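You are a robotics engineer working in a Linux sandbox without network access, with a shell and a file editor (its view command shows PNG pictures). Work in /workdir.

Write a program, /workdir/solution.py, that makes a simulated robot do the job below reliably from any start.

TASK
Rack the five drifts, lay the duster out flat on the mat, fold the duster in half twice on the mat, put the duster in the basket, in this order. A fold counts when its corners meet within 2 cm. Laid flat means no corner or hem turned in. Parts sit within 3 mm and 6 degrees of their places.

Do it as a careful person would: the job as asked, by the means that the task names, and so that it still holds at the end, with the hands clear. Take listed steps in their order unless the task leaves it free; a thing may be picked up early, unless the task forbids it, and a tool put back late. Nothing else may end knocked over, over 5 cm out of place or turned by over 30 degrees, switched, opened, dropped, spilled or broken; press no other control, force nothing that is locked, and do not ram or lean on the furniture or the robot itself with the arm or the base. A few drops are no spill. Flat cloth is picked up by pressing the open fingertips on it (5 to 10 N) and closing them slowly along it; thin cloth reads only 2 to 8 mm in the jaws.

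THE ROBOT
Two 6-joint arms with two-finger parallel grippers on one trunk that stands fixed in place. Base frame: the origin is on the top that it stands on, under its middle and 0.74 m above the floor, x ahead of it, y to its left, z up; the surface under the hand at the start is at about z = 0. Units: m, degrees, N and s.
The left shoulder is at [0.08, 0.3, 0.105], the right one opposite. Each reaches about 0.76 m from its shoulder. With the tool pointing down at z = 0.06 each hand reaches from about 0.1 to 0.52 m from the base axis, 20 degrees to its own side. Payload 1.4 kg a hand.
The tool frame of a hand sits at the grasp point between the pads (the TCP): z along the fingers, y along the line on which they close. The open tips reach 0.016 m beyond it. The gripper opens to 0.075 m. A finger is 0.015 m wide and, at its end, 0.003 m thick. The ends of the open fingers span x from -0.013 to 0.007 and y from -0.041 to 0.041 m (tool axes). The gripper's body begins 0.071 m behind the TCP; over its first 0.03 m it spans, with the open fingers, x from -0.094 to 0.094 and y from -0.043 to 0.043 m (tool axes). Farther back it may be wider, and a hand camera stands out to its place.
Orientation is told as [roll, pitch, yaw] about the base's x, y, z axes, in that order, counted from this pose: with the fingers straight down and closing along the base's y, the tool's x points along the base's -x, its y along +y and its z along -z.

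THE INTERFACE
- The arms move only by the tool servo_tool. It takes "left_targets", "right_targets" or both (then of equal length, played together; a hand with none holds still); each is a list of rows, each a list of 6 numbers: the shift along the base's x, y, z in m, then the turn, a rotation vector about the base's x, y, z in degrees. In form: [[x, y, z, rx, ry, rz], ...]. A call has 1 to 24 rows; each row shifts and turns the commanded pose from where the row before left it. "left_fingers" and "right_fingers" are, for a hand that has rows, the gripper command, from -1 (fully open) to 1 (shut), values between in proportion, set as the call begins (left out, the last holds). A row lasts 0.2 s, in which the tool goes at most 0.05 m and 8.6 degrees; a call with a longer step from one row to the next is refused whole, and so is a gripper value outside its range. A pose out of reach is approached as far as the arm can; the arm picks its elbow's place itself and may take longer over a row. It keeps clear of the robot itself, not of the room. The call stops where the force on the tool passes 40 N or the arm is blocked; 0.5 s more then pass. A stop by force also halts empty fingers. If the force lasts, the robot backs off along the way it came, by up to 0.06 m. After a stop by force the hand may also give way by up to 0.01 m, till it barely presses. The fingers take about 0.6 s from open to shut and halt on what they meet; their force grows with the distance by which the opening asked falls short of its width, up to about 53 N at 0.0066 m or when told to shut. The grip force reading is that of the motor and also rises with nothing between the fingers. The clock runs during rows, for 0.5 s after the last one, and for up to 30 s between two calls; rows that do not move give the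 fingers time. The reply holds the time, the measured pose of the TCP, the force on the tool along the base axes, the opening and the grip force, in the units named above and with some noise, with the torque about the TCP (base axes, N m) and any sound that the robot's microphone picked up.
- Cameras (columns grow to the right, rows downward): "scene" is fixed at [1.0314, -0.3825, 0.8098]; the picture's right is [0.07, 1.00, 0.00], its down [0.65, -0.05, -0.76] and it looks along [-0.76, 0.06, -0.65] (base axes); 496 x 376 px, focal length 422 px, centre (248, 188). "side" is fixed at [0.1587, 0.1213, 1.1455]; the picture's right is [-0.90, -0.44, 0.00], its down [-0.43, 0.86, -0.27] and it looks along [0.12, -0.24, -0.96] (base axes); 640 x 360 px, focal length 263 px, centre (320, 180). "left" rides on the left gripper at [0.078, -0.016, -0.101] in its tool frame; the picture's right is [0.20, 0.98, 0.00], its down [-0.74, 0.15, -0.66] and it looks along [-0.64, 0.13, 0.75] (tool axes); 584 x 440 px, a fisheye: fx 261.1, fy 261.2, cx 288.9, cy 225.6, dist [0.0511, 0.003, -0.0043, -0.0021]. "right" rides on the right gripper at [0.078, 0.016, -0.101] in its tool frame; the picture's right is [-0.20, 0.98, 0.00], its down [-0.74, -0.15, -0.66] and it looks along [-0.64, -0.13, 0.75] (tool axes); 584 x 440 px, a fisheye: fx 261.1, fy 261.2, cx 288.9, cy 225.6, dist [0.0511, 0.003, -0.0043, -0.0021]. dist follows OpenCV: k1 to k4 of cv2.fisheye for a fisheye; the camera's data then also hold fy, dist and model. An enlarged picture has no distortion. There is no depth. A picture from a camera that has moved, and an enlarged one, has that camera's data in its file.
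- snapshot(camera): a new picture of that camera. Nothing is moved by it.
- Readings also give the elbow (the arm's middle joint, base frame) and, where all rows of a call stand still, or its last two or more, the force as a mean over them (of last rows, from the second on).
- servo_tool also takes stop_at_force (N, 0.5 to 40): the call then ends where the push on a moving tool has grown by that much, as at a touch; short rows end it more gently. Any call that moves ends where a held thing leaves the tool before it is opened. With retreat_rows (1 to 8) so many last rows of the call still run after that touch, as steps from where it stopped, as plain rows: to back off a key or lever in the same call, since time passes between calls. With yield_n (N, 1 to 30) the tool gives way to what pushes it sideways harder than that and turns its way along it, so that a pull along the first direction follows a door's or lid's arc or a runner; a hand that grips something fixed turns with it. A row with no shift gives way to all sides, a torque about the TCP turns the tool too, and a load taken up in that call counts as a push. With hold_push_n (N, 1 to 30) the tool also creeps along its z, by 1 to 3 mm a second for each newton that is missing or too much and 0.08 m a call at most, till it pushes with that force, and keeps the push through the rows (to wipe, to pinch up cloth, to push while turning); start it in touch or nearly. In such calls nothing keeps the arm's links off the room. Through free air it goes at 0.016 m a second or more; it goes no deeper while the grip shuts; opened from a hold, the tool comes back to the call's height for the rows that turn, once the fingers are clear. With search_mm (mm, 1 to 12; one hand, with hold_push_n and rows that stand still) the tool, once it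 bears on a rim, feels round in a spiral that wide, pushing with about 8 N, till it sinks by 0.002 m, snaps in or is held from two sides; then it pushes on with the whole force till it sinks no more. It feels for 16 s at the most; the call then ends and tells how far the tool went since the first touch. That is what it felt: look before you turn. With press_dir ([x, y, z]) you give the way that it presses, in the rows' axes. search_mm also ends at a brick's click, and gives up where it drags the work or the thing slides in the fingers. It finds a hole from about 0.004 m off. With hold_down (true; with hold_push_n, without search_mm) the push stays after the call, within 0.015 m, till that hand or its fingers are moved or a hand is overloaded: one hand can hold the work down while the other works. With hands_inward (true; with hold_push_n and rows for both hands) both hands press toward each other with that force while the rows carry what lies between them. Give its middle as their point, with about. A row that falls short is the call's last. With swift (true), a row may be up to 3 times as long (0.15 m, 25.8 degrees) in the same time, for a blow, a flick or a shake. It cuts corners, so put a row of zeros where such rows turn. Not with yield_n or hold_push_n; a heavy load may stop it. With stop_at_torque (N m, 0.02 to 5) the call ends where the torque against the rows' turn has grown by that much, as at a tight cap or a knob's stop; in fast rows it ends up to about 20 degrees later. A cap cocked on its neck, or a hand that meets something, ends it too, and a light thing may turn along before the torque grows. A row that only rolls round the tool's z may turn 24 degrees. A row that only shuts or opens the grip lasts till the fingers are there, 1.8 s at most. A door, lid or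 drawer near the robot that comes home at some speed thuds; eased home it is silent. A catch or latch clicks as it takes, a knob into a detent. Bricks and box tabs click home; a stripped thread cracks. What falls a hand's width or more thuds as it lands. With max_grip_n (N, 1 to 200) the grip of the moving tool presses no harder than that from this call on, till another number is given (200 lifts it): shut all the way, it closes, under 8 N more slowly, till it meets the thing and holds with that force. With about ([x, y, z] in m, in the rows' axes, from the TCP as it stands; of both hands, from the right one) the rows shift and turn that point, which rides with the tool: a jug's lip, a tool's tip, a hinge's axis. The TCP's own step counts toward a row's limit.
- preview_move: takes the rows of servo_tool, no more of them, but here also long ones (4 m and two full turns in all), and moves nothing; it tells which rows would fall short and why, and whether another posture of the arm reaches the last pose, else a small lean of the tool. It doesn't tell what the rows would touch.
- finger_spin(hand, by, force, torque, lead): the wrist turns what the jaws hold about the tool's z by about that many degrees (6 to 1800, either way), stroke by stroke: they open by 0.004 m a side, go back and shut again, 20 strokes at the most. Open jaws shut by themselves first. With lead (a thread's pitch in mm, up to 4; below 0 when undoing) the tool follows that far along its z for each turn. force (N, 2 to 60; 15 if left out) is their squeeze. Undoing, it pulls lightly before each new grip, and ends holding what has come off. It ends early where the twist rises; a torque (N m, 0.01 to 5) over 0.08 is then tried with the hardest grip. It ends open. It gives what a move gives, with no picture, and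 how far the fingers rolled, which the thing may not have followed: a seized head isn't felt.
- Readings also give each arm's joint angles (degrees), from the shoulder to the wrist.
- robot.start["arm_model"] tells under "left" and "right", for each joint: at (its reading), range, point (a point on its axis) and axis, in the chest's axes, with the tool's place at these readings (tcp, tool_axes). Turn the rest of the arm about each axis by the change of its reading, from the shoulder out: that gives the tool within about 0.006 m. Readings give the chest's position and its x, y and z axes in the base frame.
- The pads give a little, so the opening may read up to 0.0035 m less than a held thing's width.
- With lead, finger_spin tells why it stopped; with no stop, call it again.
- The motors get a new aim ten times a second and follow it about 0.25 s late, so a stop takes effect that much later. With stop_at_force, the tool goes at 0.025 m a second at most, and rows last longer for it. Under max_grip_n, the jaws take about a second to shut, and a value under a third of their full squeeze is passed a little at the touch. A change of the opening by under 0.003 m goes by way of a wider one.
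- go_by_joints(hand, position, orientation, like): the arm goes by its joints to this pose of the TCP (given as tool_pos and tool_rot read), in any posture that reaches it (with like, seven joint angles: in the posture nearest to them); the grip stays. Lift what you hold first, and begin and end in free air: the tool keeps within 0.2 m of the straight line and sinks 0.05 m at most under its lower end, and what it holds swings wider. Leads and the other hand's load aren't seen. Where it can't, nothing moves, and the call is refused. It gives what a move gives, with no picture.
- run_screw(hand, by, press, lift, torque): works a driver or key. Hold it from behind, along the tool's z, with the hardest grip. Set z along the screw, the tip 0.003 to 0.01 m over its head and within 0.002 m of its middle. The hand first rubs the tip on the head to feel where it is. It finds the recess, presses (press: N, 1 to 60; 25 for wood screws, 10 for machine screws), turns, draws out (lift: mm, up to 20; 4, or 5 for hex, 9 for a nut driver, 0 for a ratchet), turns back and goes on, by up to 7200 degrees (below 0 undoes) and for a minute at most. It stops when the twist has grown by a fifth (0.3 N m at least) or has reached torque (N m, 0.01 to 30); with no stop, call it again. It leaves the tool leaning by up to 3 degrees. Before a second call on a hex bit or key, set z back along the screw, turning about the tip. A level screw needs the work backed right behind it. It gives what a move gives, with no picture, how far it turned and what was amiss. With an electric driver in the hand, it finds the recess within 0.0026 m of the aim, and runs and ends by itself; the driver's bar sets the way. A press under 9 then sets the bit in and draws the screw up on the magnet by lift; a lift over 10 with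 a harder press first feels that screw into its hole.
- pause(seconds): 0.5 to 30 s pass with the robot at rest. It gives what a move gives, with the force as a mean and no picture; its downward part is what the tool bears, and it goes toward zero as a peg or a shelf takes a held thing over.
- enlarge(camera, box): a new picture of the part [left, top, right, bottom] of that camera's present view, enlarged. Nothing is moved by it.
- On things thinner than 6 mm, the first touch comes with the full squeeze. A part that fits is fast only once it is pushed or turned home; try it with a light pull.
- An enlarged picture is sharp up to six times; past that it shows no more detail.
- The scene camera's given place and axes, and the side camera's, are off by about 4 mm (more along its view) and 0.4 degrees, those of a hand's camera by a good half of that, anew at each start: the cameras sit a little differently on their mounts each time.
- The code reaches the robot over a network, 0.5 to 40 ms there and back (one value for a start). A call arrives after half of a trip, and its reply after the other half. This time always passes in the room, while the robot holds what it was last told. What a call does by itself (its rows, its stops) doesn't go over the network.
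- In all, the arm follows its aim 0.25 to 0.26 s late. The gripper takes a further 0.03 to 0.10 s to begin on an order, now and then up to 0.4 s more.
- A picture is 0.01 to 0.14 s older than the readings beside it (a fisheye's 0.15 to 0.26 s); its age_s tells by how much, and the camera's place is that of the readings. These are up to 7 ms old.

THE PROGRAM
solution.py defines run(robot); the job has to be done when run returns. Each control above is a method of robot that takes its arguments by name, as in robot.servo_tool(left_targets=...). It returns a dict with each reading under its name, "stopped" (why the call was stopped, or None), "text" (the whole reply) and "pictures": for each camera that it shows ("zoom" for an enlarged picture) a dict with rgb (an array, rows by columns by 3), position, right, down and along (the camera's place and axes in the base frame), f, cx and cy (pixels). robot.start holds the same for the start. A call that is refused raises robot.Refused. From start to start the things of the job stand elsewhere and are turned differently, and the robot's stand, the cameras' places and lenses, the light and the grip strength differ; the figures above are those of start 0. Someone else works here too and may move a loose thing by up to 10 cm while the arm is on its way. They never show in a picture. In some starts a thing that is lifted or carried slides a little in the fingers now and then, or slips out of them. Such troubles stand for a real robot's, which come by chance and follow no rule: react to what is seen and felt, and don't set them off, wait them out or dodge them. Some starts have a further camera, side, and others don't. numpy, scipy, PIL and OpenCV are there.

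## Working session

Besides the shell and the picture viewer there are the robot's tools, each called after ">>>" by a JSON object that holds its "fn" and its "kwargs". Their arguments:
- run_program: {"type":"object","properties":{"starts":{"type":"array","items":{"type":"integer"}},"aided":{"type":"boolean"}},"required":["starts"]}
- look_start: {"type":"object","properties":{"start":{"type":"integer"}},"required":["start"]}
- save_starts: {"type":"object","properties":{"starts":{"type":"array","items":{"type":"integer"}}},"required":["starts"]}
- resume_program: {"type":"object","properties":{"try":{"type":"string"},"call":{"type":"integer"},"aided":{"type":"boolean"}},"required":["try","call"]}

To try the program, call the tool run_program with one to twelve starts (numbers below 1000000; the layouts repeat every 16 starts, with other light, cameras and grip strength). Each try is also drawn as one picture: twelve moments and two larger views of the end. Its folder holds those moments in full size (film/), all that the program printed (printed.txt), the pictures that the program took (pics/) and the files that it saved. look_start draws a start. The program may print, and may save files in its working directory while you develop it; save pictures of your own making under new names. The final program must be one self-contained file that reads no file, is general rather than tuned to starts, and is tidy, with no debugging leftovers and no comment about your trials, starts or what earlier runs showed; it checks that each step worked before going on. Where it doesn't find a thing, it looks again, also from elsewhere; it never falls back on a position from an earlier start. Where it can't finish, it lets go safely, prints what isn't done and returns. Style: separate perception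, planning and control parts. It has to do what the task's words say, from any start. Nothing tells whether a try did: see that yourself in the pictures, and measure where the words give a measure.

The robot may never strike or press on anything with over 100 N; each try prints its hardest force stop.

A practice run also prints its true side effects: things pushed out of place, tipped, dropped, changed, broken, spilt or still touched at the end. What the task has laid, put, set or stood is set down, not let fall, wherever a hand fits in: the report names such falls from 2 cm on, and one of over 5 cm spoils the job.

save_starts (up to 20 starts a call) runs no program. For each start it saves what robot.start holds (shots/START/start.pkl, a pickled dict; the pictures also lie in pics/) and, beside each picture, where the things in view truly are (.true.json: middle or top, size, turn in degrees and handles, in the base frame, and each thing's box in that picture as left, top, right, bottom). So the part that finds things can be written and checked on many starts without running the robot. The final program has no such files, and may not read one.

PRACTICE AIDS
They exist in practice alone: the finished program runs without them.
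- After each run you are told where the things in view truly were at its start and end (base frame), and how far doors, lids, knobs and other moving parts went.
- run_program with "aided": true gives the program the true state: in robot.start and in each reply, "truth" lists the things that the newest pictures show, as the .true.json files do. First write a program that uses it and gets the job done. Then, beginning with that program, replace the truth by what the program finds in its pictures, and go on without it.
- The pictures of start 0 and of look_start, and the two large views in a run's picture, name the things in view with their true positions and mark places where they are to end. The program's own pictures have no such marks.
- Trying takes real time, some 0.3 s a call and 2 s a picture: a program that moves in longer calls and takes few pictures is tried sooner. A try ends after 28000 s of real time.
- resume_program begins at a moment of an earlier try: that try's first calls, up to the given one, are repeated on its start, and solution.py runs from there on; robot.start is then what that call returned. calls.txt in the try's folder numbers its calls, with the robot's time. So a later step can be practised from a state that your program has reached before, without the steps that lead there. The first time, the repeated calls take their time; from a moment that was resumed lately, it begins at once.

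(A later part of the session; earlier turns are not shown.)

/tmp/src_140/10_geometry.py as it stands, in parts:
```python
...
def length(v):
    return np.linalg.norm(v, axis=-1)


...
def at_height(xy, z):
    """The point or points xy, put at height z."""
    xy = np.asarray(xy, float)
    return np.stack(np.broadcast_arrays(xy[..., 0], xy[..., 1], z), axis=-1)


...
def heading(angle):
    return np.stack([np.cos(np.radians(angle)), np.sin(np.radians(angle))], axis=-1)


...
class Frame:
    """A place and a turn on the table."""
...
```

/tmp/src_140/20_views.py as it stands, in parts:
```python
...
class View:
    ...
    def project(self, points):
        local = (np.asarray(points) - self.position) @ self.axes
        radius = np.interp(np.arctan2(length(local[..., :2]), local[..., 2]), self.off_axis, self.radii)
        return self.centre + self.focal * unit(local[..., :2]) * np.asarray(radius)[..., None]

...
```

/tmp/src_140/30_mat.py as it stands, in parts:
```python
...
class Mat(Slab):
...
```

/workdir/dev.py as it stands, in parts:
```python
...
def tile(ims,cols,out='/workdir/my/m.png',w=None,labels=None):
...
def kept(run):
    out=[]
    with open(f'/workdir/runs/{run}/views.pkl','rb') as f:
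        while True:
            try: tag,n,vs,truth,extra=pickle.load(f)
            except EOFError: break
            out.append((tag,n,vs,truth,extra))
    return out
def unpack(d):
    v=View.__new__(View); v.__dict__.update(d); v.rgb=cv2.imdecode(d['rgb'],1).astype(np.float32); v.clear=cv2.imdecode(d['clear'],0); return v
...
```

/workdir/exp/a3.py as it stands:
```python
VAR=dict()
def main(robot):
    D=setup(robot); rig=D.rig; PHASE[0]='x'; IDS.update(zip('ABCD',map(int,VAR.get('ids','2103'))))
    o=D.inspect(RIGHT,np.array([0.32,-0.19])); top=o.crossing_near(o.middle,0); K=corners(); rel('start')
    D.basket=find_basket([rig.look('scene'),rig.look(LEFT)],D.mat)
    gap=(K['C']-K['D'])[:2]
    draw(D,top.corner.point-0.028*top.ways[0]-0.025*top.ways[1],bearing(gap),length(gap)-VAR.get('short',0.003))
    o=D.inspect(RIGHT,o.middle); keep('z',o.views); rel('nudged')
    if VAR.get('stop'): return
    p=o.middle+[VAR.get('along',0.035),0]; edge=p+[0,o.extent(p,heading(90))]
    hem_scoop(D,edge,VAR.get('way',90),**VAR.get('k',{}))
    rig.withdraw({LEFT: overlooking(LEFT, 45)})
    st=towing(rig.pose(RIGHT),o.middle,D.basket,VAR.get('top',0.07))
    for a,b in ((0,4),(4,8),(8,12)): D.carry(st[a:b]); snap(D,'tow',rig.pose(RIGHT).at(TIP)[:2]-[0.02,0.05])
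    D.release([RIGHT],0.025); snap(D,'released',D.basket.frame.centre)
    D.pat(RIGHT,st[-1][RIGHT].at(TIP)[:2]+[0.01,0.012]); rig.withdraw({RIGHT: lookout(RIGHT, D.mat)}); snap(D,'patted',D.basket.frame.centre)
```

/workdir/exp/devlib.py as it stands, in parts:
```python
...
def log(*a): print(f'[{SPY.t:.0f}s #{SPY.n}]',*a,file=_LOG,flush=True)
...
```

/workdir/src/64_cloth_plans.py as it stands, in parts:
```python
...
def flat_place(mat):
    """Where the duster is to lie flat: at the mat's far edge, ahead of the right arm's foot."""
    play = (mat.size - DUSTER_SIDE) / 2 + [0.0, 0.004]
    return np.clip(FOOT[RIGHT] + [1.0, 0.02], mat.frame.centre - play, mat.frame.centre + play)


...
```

View /workdir/my/m.png

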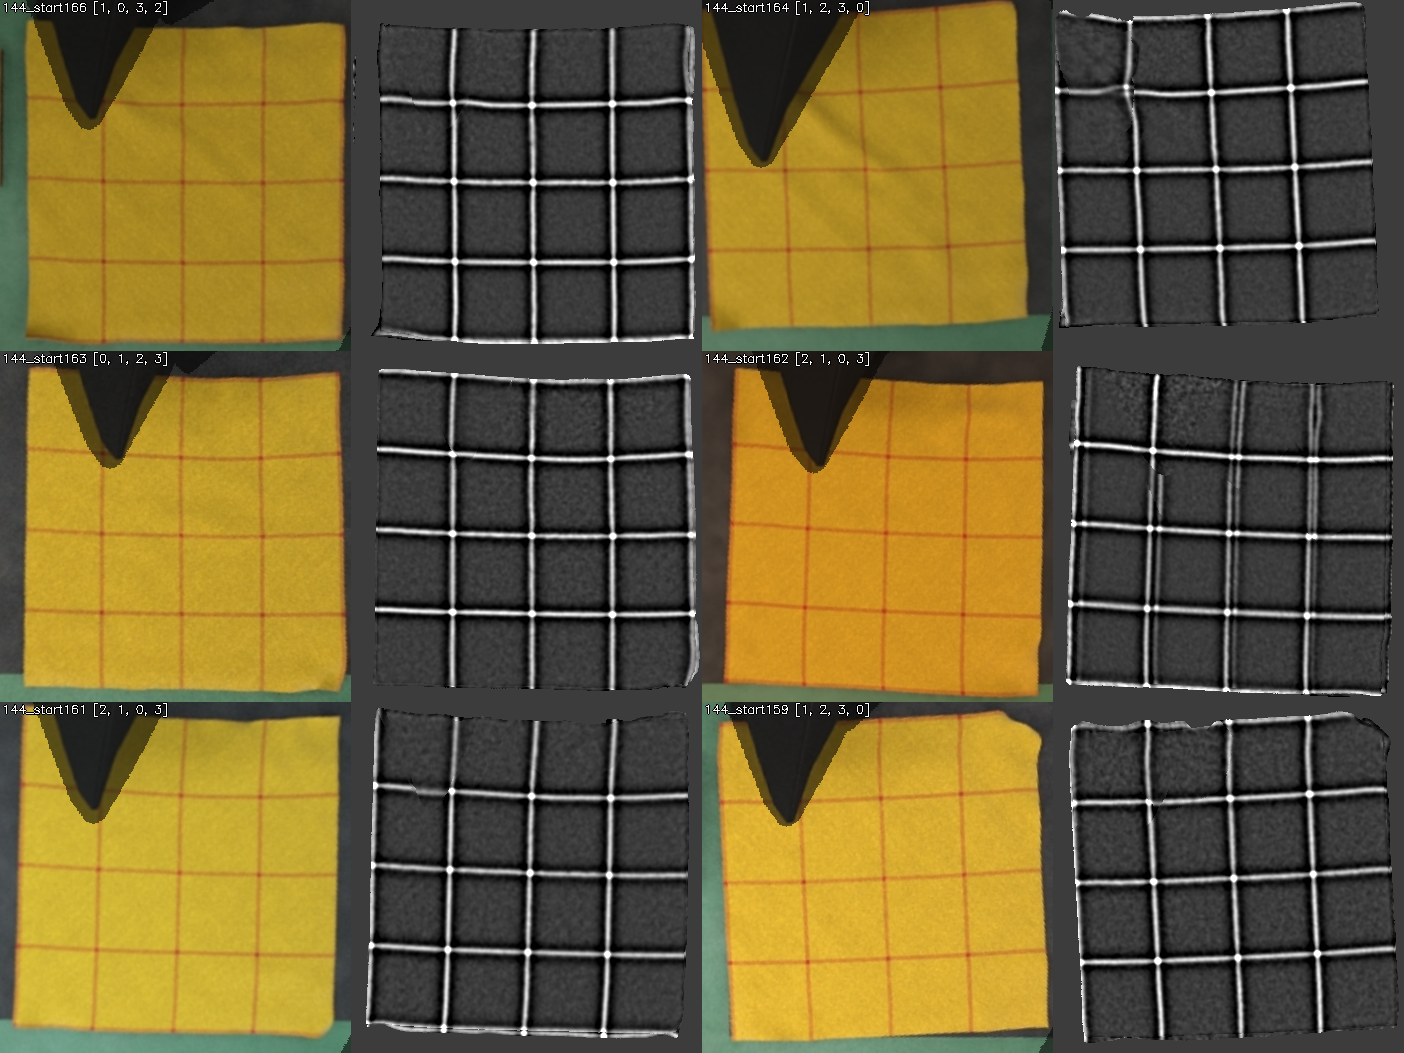

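```bash
cd /workdir; grep -h -E "REL (half|scooped|over_mat|over_basket) [13]" runs/14[0-4]_*/log.txt runs/13[5-9]_*/log.txt | sed -E 's/ AC-BD \S+//; s/REL //' | cut -c1-140
```

```text
[612s #425] half 1230 A [398,-109,4] B-A [-2,1,7] D-C [1,-5,-8] D-A [2,-318,2] z [4,11,14,6] max 319
[644s #450] over_mat 1230 A [398,-109,4] B-A [-5,4,1] D-C [14,-9,-1] D-A [2,5,0] z [4,5,5,4] max 18
[679s #474] scooped 1230 A [398,-109,4] B-A [-11,2,1] D-C [24,-16,0] D-A [10,-4,0] z [4,5,4,4] max 29
[706s #493] over_basket 1230 A [364,146,5] B-A [7,20,1] D-C [-22,-31,-1] D-A [-17,-15,0] z [5,6,6,5] max 42
[469s #364] half 3210 A [384,-174,20] B-A [8,73,-15] D-C [-2,-13,-2] D-A [0,-244,-16] z [20,5,6,4] max 317
[515s #401] over_mat 3210 A [386,-172,14] B-A [-2,75,-10] D-C [7,11,5] D-A [18,75,-3] z [14,4,6,11] max 77
[549s #425] scooped 3210 A [389,-171,10] B-A [5,77,-6] D-C [1,13,6] D-A [17,84,2] z [10,4,6,12] max 86
[572s #446] over_basket 3210 A [292,29,13] B-A [67,3,-2] D-C [2,4,11] D-A [67,4,15] z [13,11,17,28] max 69
[796s #586] half 1032 A [401,-124,9] B-A [-1,12,-1] D-C [-14,-13,0] D-A [-21,-313,-3] z [9,8,6,6] max 326
[839s #621] over_mat 1032 A [401,-122,7] B-A [-3,10,-1] D-C [21,56,-1] D-A [1,4,5] z [7,6,13,12] max 65
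[866s #644] scooped 1032 A [402,-121,4] B-A [4,9,1] D-C [21,54,-2] D-A [6,0,6] z [4,5,12,10] max 66
[895s #666] over_basket 1032 A [355,94,8] B-A [8,3,1] D-C [51,-19,-1] D-A [-4,-33,1] z [8,9,10,9] max 65
[658s #448] half 1230 A [404,-113,13] B-A [4,15,-1] D-C [2,-11,-11] D-A [-11,-307,-4] z [13,12,20,9] max 322
[690s #473] over_mat 1230 A [396,-118,6] B-A [7,19,0] D-C [10,-5,5] D-A [31,10,3] z [6,6,4,9] max 33
[722s #496] scooped 1230 A [397,-116,8] B-A [13,18,-2] D-C [11,-8,0] D-A [39,5,-4] z [8,6,4,4] max 40
[751s #515] over_basket 1230 A [349,91,9] B-A [21,1,-4] D-C [-5,-13,0] D-A [19,-50,-4] z [9,5,5,5] max 54
[704s #527] half 1032 A [399,-115,5] B-A [0,6,2] D-C [5,-5,-16] D-A [-1,-314,-1] z [5,7,20,4] max 320
[749s #564] over_mat 1032 A [400,-115,4] B-A [-2,6,0] D-C [50,8,0] D-A [6,26,0] z [4,4,4,4] max 51
[783s #588] scooped 1032 A [398,-113,4] B-A [-5,11,0] D-C [53,7,0] D-A [12,29,0] z [4,4,4,4] max 53
[807s #607] over_basket 1032 A [313,151,6] B-A [20,16,1] D-C [0,-53,-2] D-A [29,-8,-1] z [6,7,7,5] max 54
```

```bash
cd /workdir && cat > /tmp/ov2.py <<'E'
from dev import *
import re
I=[];L=[]
for run in sum((runs(k) for k in sys.argv[1:]),[]):
    txt=open(f'runs/{run}/log.txt').read()
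    odd=[int(m[1]) for m in re.finditer(r'#(\d+)\] REL over_mat [13]',txt)]
    K=kept(run)
    for i,(tag,n,vs,tr,ex) in enumerate(K):
        if tag!='over_mat' or n not in odd: continue
        c=np.array(tr['duster']['own_corners'])
        f=[k for k in K[:i] if k[0]=='state'][-1]; h=[k for k in K[:i] if k[0]=='fold'][-1]
        def crop(v,p,r):
            px=v.project(at_height(p+r*heading(np.arange(0,360,30)),0.0)); lo=np.maximum(px.min(0),0).astype(int); hi=px.max(0).astype(int); return v.rgb[lo[1]:hi[1],lo[0]:hi[0]]
        p=flat_place(Mat(Frame(**ex['mat'])))
        I+=[crop(unpack(f[2][0]),p,0.22),crop(unpack(h[2][0]),p+[0.05,0],0.19),unpack(vs[1]).rgb,unpack(vs[0]).rgb]; L+=[f'{run[9:]} #{n} {round(1000*max(length(a-b) for a in c for b in c))}']*4
I=[cv2.resize(i,(400,290)) for i in I]
tile(I,4,labels=L)
E
python3 - 144 < /tmp/ov2.py
```

```text
(no output)
```

View /workdir/my/m.png

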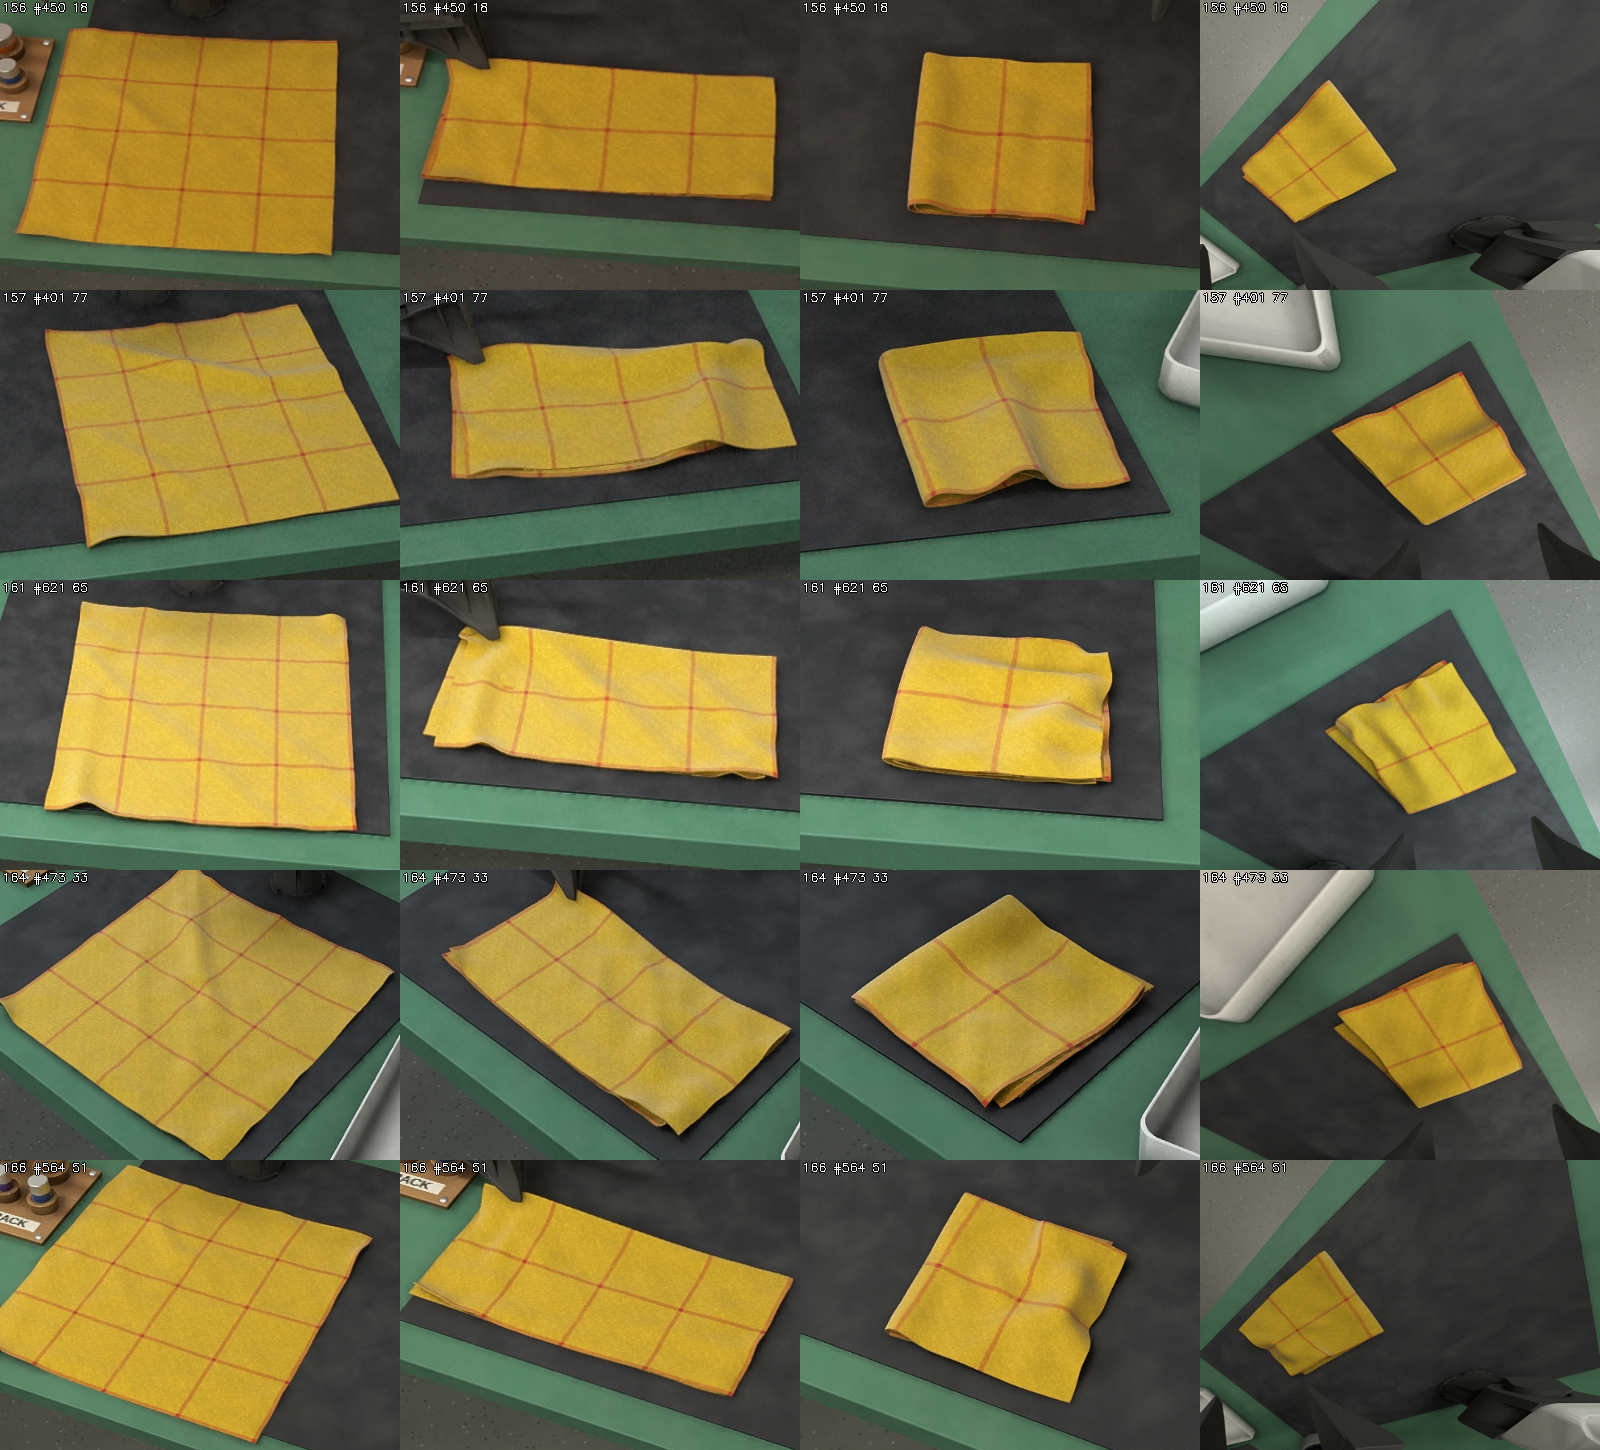

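```bash
cd /workdir && for r in runs/14[1-4]_*; do grep -h -E "REL (flat|half|scooped|over_mat|over_basket) |OVER" $r/log.txt | sed -E 's/^\[[0-9]+s //; s/REL //; s/ A \S+//; s/(flat [0-9]+) .* z/\1 z/; s/(OVER \[[^]]*\]).*/\1/; s/(half.*) AC-BD.*/\1/; s/ AC-BD \S+ max/ max/;s/(over_basket|scooped).* max/\1/' | awk -v r=${r:14} '{ if ($2=="flat") printf "\n%s", r; $1=""; printf "%s |", $0}'; done | sed -E 's/(half|over_mat) [0-9]+/\1/g; s/ D-A \S+ z/ z/; s/  +/ /g' | cut -c1-290; echo; grep -h "REL flat" runs/144_*/log.txt | sed -E 's/.*flat ([0-9]).* AC-BD (\S+).*/\1:\2/' | sort | tr '\n' ' '
```

```text
122 flat B-A [310,-7,-7] D-C [-314,14,-4] D-A [-16,-308,-6] max 444 | half B-A [-2,2,8] D-C [2,-5,-11] D-A [1,-315,0] | OVER [-0.2, -4.6] |
122 flat B-A [310,-7,-7] D-C [-314,14,-4] D-A [-16,-308,-6] max 444 | half B-A [-1,8,4] D-C [-1,-8,-10] D-A [-5,-313,0] |
122 flat B-A [310,-7,-7] D-C [-314,14,-4] D-A [-16,-308,-6] max 444 | half B-A [-1,17,2] D-C [0,-8,-11] D-A [-5,-302,0] | OVER [-6.7, -3.1] | scooped 17 |
154 flat 2103 z [16,10,4,4] max 442 | half B-A [1,5,12] D-C [-16,11,-5] z [4,16,13,8] | OVER [3.9, -4.4] | over_mat B-A [1,6,2] D-C [10,-18,0] D-A [3,-3,3] z [4,6,7,7] max 21 |
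154 flat 2103 z [11,11,4,4] max 445 | half B-A [-2,-4,11] D-C [2,1,-1] z [4,15,12,11] | OVER [0.7, -13.6] | OVER [2.3, 3.8] | over_mat B-A [-1,-2,3] D-C [17,-28,0] D-A [2,1,0] z [4,7,4,4] max 34 |
155 flat 2103 z [7,13,8,4] max 447 | half B-A [1,-2,11] D-C [-1,-3,-2] z [4,15,14,12] | OVER [4.9, -10.5] | over_mat B-A [1,1,4] D-C [13,-20,0] D-A [11,-17,5] z [4,8,9,9] max 24 |
156 flat 1230 z [13,6,11,1] max 450 | half B-A [-2,1,7] D-C [1,-5,-8] z [4,11,14,6] | OVER [-5.1, 6.3] | over_mat B-A [-5,4,1] D-C [14,-9,-1] D-A [2,5,0] z [4,5,5,4] max 18 | scooped 29 | over_basket 42 |
156 flat 2103 z [4,4,10,2] max 446 | half B-A [14,-14,-4] D-C [-7,8,-6] z [8,4,23,17] | OVER [-4.4, -0.2] | over_mat B-A [15,-13,-3] D-C [20,-33,0] D-A [10,-9,-3] z [7,4,4,4] max 45 |
157 flat 3210 z [6,5,3,14] max 445 | half B-A [8,73,-15] D-C [-2,-13,-2] z [20,5,6,4] | OVER [-3.5, 13.4] | OVER [0.2, 14.8] | over_mat B-A [-2,75,-10] D-C [7,11,5] D-A [18,75,-3] z [14,4,6,11] max 77 | scooped 86 | over_basket 69 |
158 flat 0123 z [4,14,1,3] max 443 | half B-A [2,-6,3] D-C [-15,5,3] z [15,18,14,17] | OVER [4.7, 1.3] | over_mat B-A [-15,-18,3] D-C [10,-21,-11] D-A [9,-5,-3] z [7,10,15,4] max 37 |
160 flat 0123 z [4,4,5,11] max 443 | half B-A [0,-2,2] D-C [1,-2,-4] z [4,6,8,4] | OVER [-3.8, 2.6] | over_mat B-A [0,0,2] D-C [16,-26,11] D-A [12,-3,11] z [4,6,4,15] max 32 |
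161 flat 2103 z [10,1,4,5] max 445 | half B-A [2,-6,1] D-C [-1,-1,-4] z [4,5,8,4] | OVER [5.7, -13.2] | OVER [-1.6, 2.2] | over_mat B-A [2,-3,1] D-C [11,-16,1] D-A [6,1,6] z [4,5,9,10] max 22 |
161 flat 1032 z [4,4,3,6] max 447 | half B-A [-1,12,-1] D-C [-14,-13,0] z [9,8,6,6] | OVER [-15.5, 13.1] | OVER [-1.1, 3.2] | over_mat B-A [-3,10,-1] D-C [21,56,-1] D-A [1,4,5] z [7,6,13,12] max 65 | scooped 66 | over_basket 65 |
162 flat 2103 z [6,4,4,6] max 448 | half B-A [5,-4,1] D-C [1,0,-2] z [4,5,6,4] | OVER [8.7, -15.5] | OVER [-0.7, 3.9] | over_mat B-A [3,-2,1] D-C [15,-18,3] D-A [8,2,6] z [4,5,7,10] max 24 |
163 flat 0123 z [4,9,2,4] max 443 | half B-A [2,-7,5] D-C [-1,-1,-2] z [9,14,6,4] | OVER [1.5, -18.5] | OVER [-8.0, 16.1] | over_mat B-A [-2,-13,2] D-C [11,-19,0] D-A [7,10,-2] z [6,8,4,4] max 42 | scooped 40 | over_basket 31 |
163 flat 0321 z [8,2,4,11] max 447 |
164 flat 1230 z [4,4,17,4] max 447 | half B-A [4,15,-1] D-C [2,-11,-11] z [13,12,20,9] | OVER [4.6, -4.7] | over_mat B-A [7,19,0] D-C [10,-5,5] D-A [31,10,3] z [6,6,4,9] max 33 | scooped 40 | over_basket 54 |
164 flat 2103 z [4,13,7,4] max 442 | half B-A [-6,-1,9] D-C [-1,-2,-4] z [9,18,13,9] | OVER [8.1, -8.0] | over_mat B-A [-3,3,5] D-C [12,-23,-3] D-A [8,-7,-2] z [6,11,7,4] max 26 |
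166 flat 1032 z [6,4,19,4] max 448 |
166 flat 1032 z [4,4,15,2] max 446 | half B-A [0,6,2] D-C [5,-5,-16] z [5,7,20,4] | OVER [-8.1, 32.8] | OVER [-0.6, 28.7] | over_mat B-A [-2,6,0] D-C [50,8,0] D-A [6,26,0] z [4,4,4,4] max 51 | scooped 53 | over_basket 54 |

0:-8 0:1 0:1 0:3 1:-10 1:-12 1:-13 1:-6 1:-8 2:-3 2:-6 2:-8 2:1 2:1 2:2 2:4 3:-8 
```

```bash
cd /workdir && for r in runs/145_* runs/146_*; do grep -E "REL|SAY|OVER|STOP|press" $r/log.txt | sed -E 's/^\[[0-9]+s //; s/REL //; s/ AC-BD \S+//; s/ 2103//' | cut -c1-130; echo; done; cat exp/a2.py | tail -12; cat exp/a3.py | tail -8
```

```text
#6] half A [394,-110,4] B-A [4,-9,4] D-C [3,9,-13] D-A [2,-315,0] z [4,8,17,4] max 324
#9] turn A [394,-110,4] B-A [4,-9,4] D-C [24,-33,-9] D-A [41,-49,32] z [4,8,45,36] max 71
#12] turn A [394,-110,4] B-A [4,-9,4] D-C [10,-36,-7] D-A [33,-48,11] z [4,8,22,15] max 59
#15] turn A [394,-110,4] B-A [4,-9,4] D-C [12,-34,10] D-A [-6,-31,10] z [4,8,4,14] max 37
#18] released A [394,-110,4] B-A [4,-9,4] D-C [13,-34,10] D-A [-5,-31,10] z [4,8,4,14] max 38
#27]   press {'right': ([349.7, -126.4, 2.1], 7.0, -3.1)}
#27] SAY finger off [0.1, -0.3, -2.9]
#30] moved 14.7 w 32.1 A [394,-110,4] B-A [3,-8,2] D-C [6,-19,12] D-A [-10,-17,13] z [4,6,5,17] max 24
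#31]   STOPPED: stopped in row 2 (right hand): the held thing left the tool; the commanded pose is now the measured one
#33] moved 17.2 w 14.4 A [390,-114,12] B-A [3,-1,0] D-C [4,-13,6] D-A [-8,-13,11] z [12,12,17,23] max 20
#36] moved 19.7 w 6.6 A [388,-113,11] B-A [4,-1,1] D-C [2,-9,9] D-A [-7,-12,12] z [11,12,14,23] max 19
#39] moved 19.6 w 6.6 A [388,-113,11] B-A [4,-1,1] D-C [2,-9,9] D-A [-7,-12,12] z [11,12,14,23] max 19
#42] moved 19.6 w 6.6 A [388,-113,11] B-A [4,-1,1] D-C [2,-9,9] D-A [-7,-12,12] z [11,12,14,23] max 19
#44] lifted A [392,-114,58] B-A [4,1,1] D-C [0,-6,9] D-A [-8,-8,11] z [58,59,60,69] max 18
#47] end A [395,-96,4] B-A [8,-1,3] D-C [12,-21,15] D-A [-2,-6,15] z [4,7,4,19] max 28
#47] SAY real 129 cpu 4

#6] start A [394,-110,4] B-A [4,-9,4] D-C [13,-34,10] D-A [-5,-31,10] z [4,8,4,14] max 38
#13]   press {'right': ([363.8, -165.8, 6.6], 10.1, -0.1)}
#14]   press {'right': ([361.7, -161.6, 7.3], 6.3, -2.8)}
#15] left [-9.9, 27.0] told [-7.1, 18.7] A [394,-110,4] B-A [4,-9,2] D-C [8,-30,14] D-A [-7,-26,15] z [4,6,5,19] max 34
#16]   press {'right': ([354.4, -146.0, 7.4], 5.2, -3.3)}
#17] left [-2.6, 11.4] told [-14.0, 37.5] A [394,-110,4] B-A [-1,0,2] D-C [4,-19,13] D-A [-15,-7,13] z [4,6,4,17] max 23
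#18]   press {'right': ([351.4, -137.9, 7.6], 6.2, -3.3)}
#19] left [0.4, 3.3] told [-16.1, 46.6] A [394,-110,4] B-A [-4,8,0] D-C [3,-20,14] D-A [-19,1,14] z [4,4,4,18] max 30
#20]   press {'right': ([351.0, -136.3, 7.5], 6.7, -3.5)}
#21] left [0.8, 1.7] told [-15.5, 50.6] A [394,-110,4] B-A [-5,10,0] D-C [4,-19,13] D-A [-19,3,13] z [4,4,4,17] max 32
#25] lifted A [394,-110,4] B-A [-6,13,0] D-C [10,-22,15] D-A [-16,6,15] z [4,4,4,19] max 38
#28] nudged A [394,-110,4] B-A [-6,13,0] D-C [10,-22,15] D-A [-16,6,15] z [4,4,4,19] max 38
#35]   press {'right': ([348.9, -94.0, 6.9], 11.4, -4.4)}
#36]   press {'right': ([350.5, -96.1, 7.9], 11.5, -1.9)}
#41] pin -1.1 w 28.8 A [394,-110,4] B-A [-6,13,0] D-C [6,-23,16] D-A [-20,6,16] z [4,4,4,20] max 39
#42]   press {'right': ([351.1, -106.1, 7.5], 9.6, -2.1)}
#46] pin -6.8 w 1.5 A [394,-110,4] B-A [-7,13,0] D-C [7,-28,43] D-A [-20,2,43] z [4,4,4,47] max 52
#49] tow A [394,-110,4] B-A [-7,13,0] D-C [-20,42,86] D-A [-43,77,86] z [4,4,4,90] max 123
#51] tow A [394,-110,4] B-A [-7,15,0] D-C [-51,125,78] D-A [-74,160,78] z [4,4,4,82] max 193
#53] tow A [394,-110,4] B-A [-7,19,0] D-C [-24,191,39] D-A [-63,263,36] z [4,4,1,40] max 273
#56] released A [394,-110,4] B-A [-7,19,0] D-C [-23,190,23] D-A [-61,262,20] z [4,4,1,24] max 270
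#62]   press {'right': ([322.8, 165.5, 9.8], 7.1, 9.2)}
#67] patted A [394,-110,4] B-A [-7,19,0] D-C [-23,190,23] D-A [-61,262,20] z [4,4,1,24] max 270
#67] SAY real 102 cpu 4

VAR=dict()
def main(robot):
    D=setup(robot); rig=D.rig; D.holding={RIGHT}; PHASE[0]='x'
    upper,shift=open_corners(D.outline())[1]; corner=Frame(upper.point+shift/2,bearing(-upper.inward)-45)
    c=np.array(SPY.truth['duster']['own_corners']); o=np.argsort(c[:,1]); r=sorted(o[:2],key=lambda i:c[i,2]); l=sorted(o[2:],key=lambda i:c[i,2]); IDS.update(D=r[0],C=r[1],A=l[0],B=l[1]); rel('half')
    turn_page(D,corner,VAR.get('corr',[0,-0.015]))
    o=D.inspect(RIGHT,corner.centre-CHECK); keep('z',o.views); top=o.crossing_near(o.middle,corner.yaw); K=corners()
    gap=(K['C']-K['D'])[:2]
    nudge(D,top.corner.point-0.028*top.ways[0]-0.018*top.ways[1],bearing(gap),length(gap)-0.006)
    o=D.inspect(RIGHT,corner.centre-CHECK); keep('z',o.views); rel('end')
    if VAR.get('stop'): return
    p=o.middle+[VAR.get('along',0.035),0]; edge=p+[0,o.extent(p,heading(90))]
    hem_scoop(D,edge,VAR.get('way',90),**VAR.get('k',{}))
    rig.withdraw({LEFT: overlooking(LEFT, 45)})
    st=towing(rig.pose(RIGHT),o.middle,D.basket,VAR.get('top',0.07))
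    for a,b in ((0,4),(4,8),(8,12)): D.carry(st[a:b]); snap(D,'tow',rig.pose(RIGHT).at(TIP)[:2]-[0.02,0.05])
    D.release([RIGHT],0.025); snap(D,'released',D.basket.frame.centre)
    D.pat(RIGHT,st[-1][RIGHT].at(TIP)[:2]+[0.01,0.012]); rig.withdraw({RIGHT: lookout(RIGHT, D.mat)}); snap(D,'patted',D.basket.frame.centre)
```

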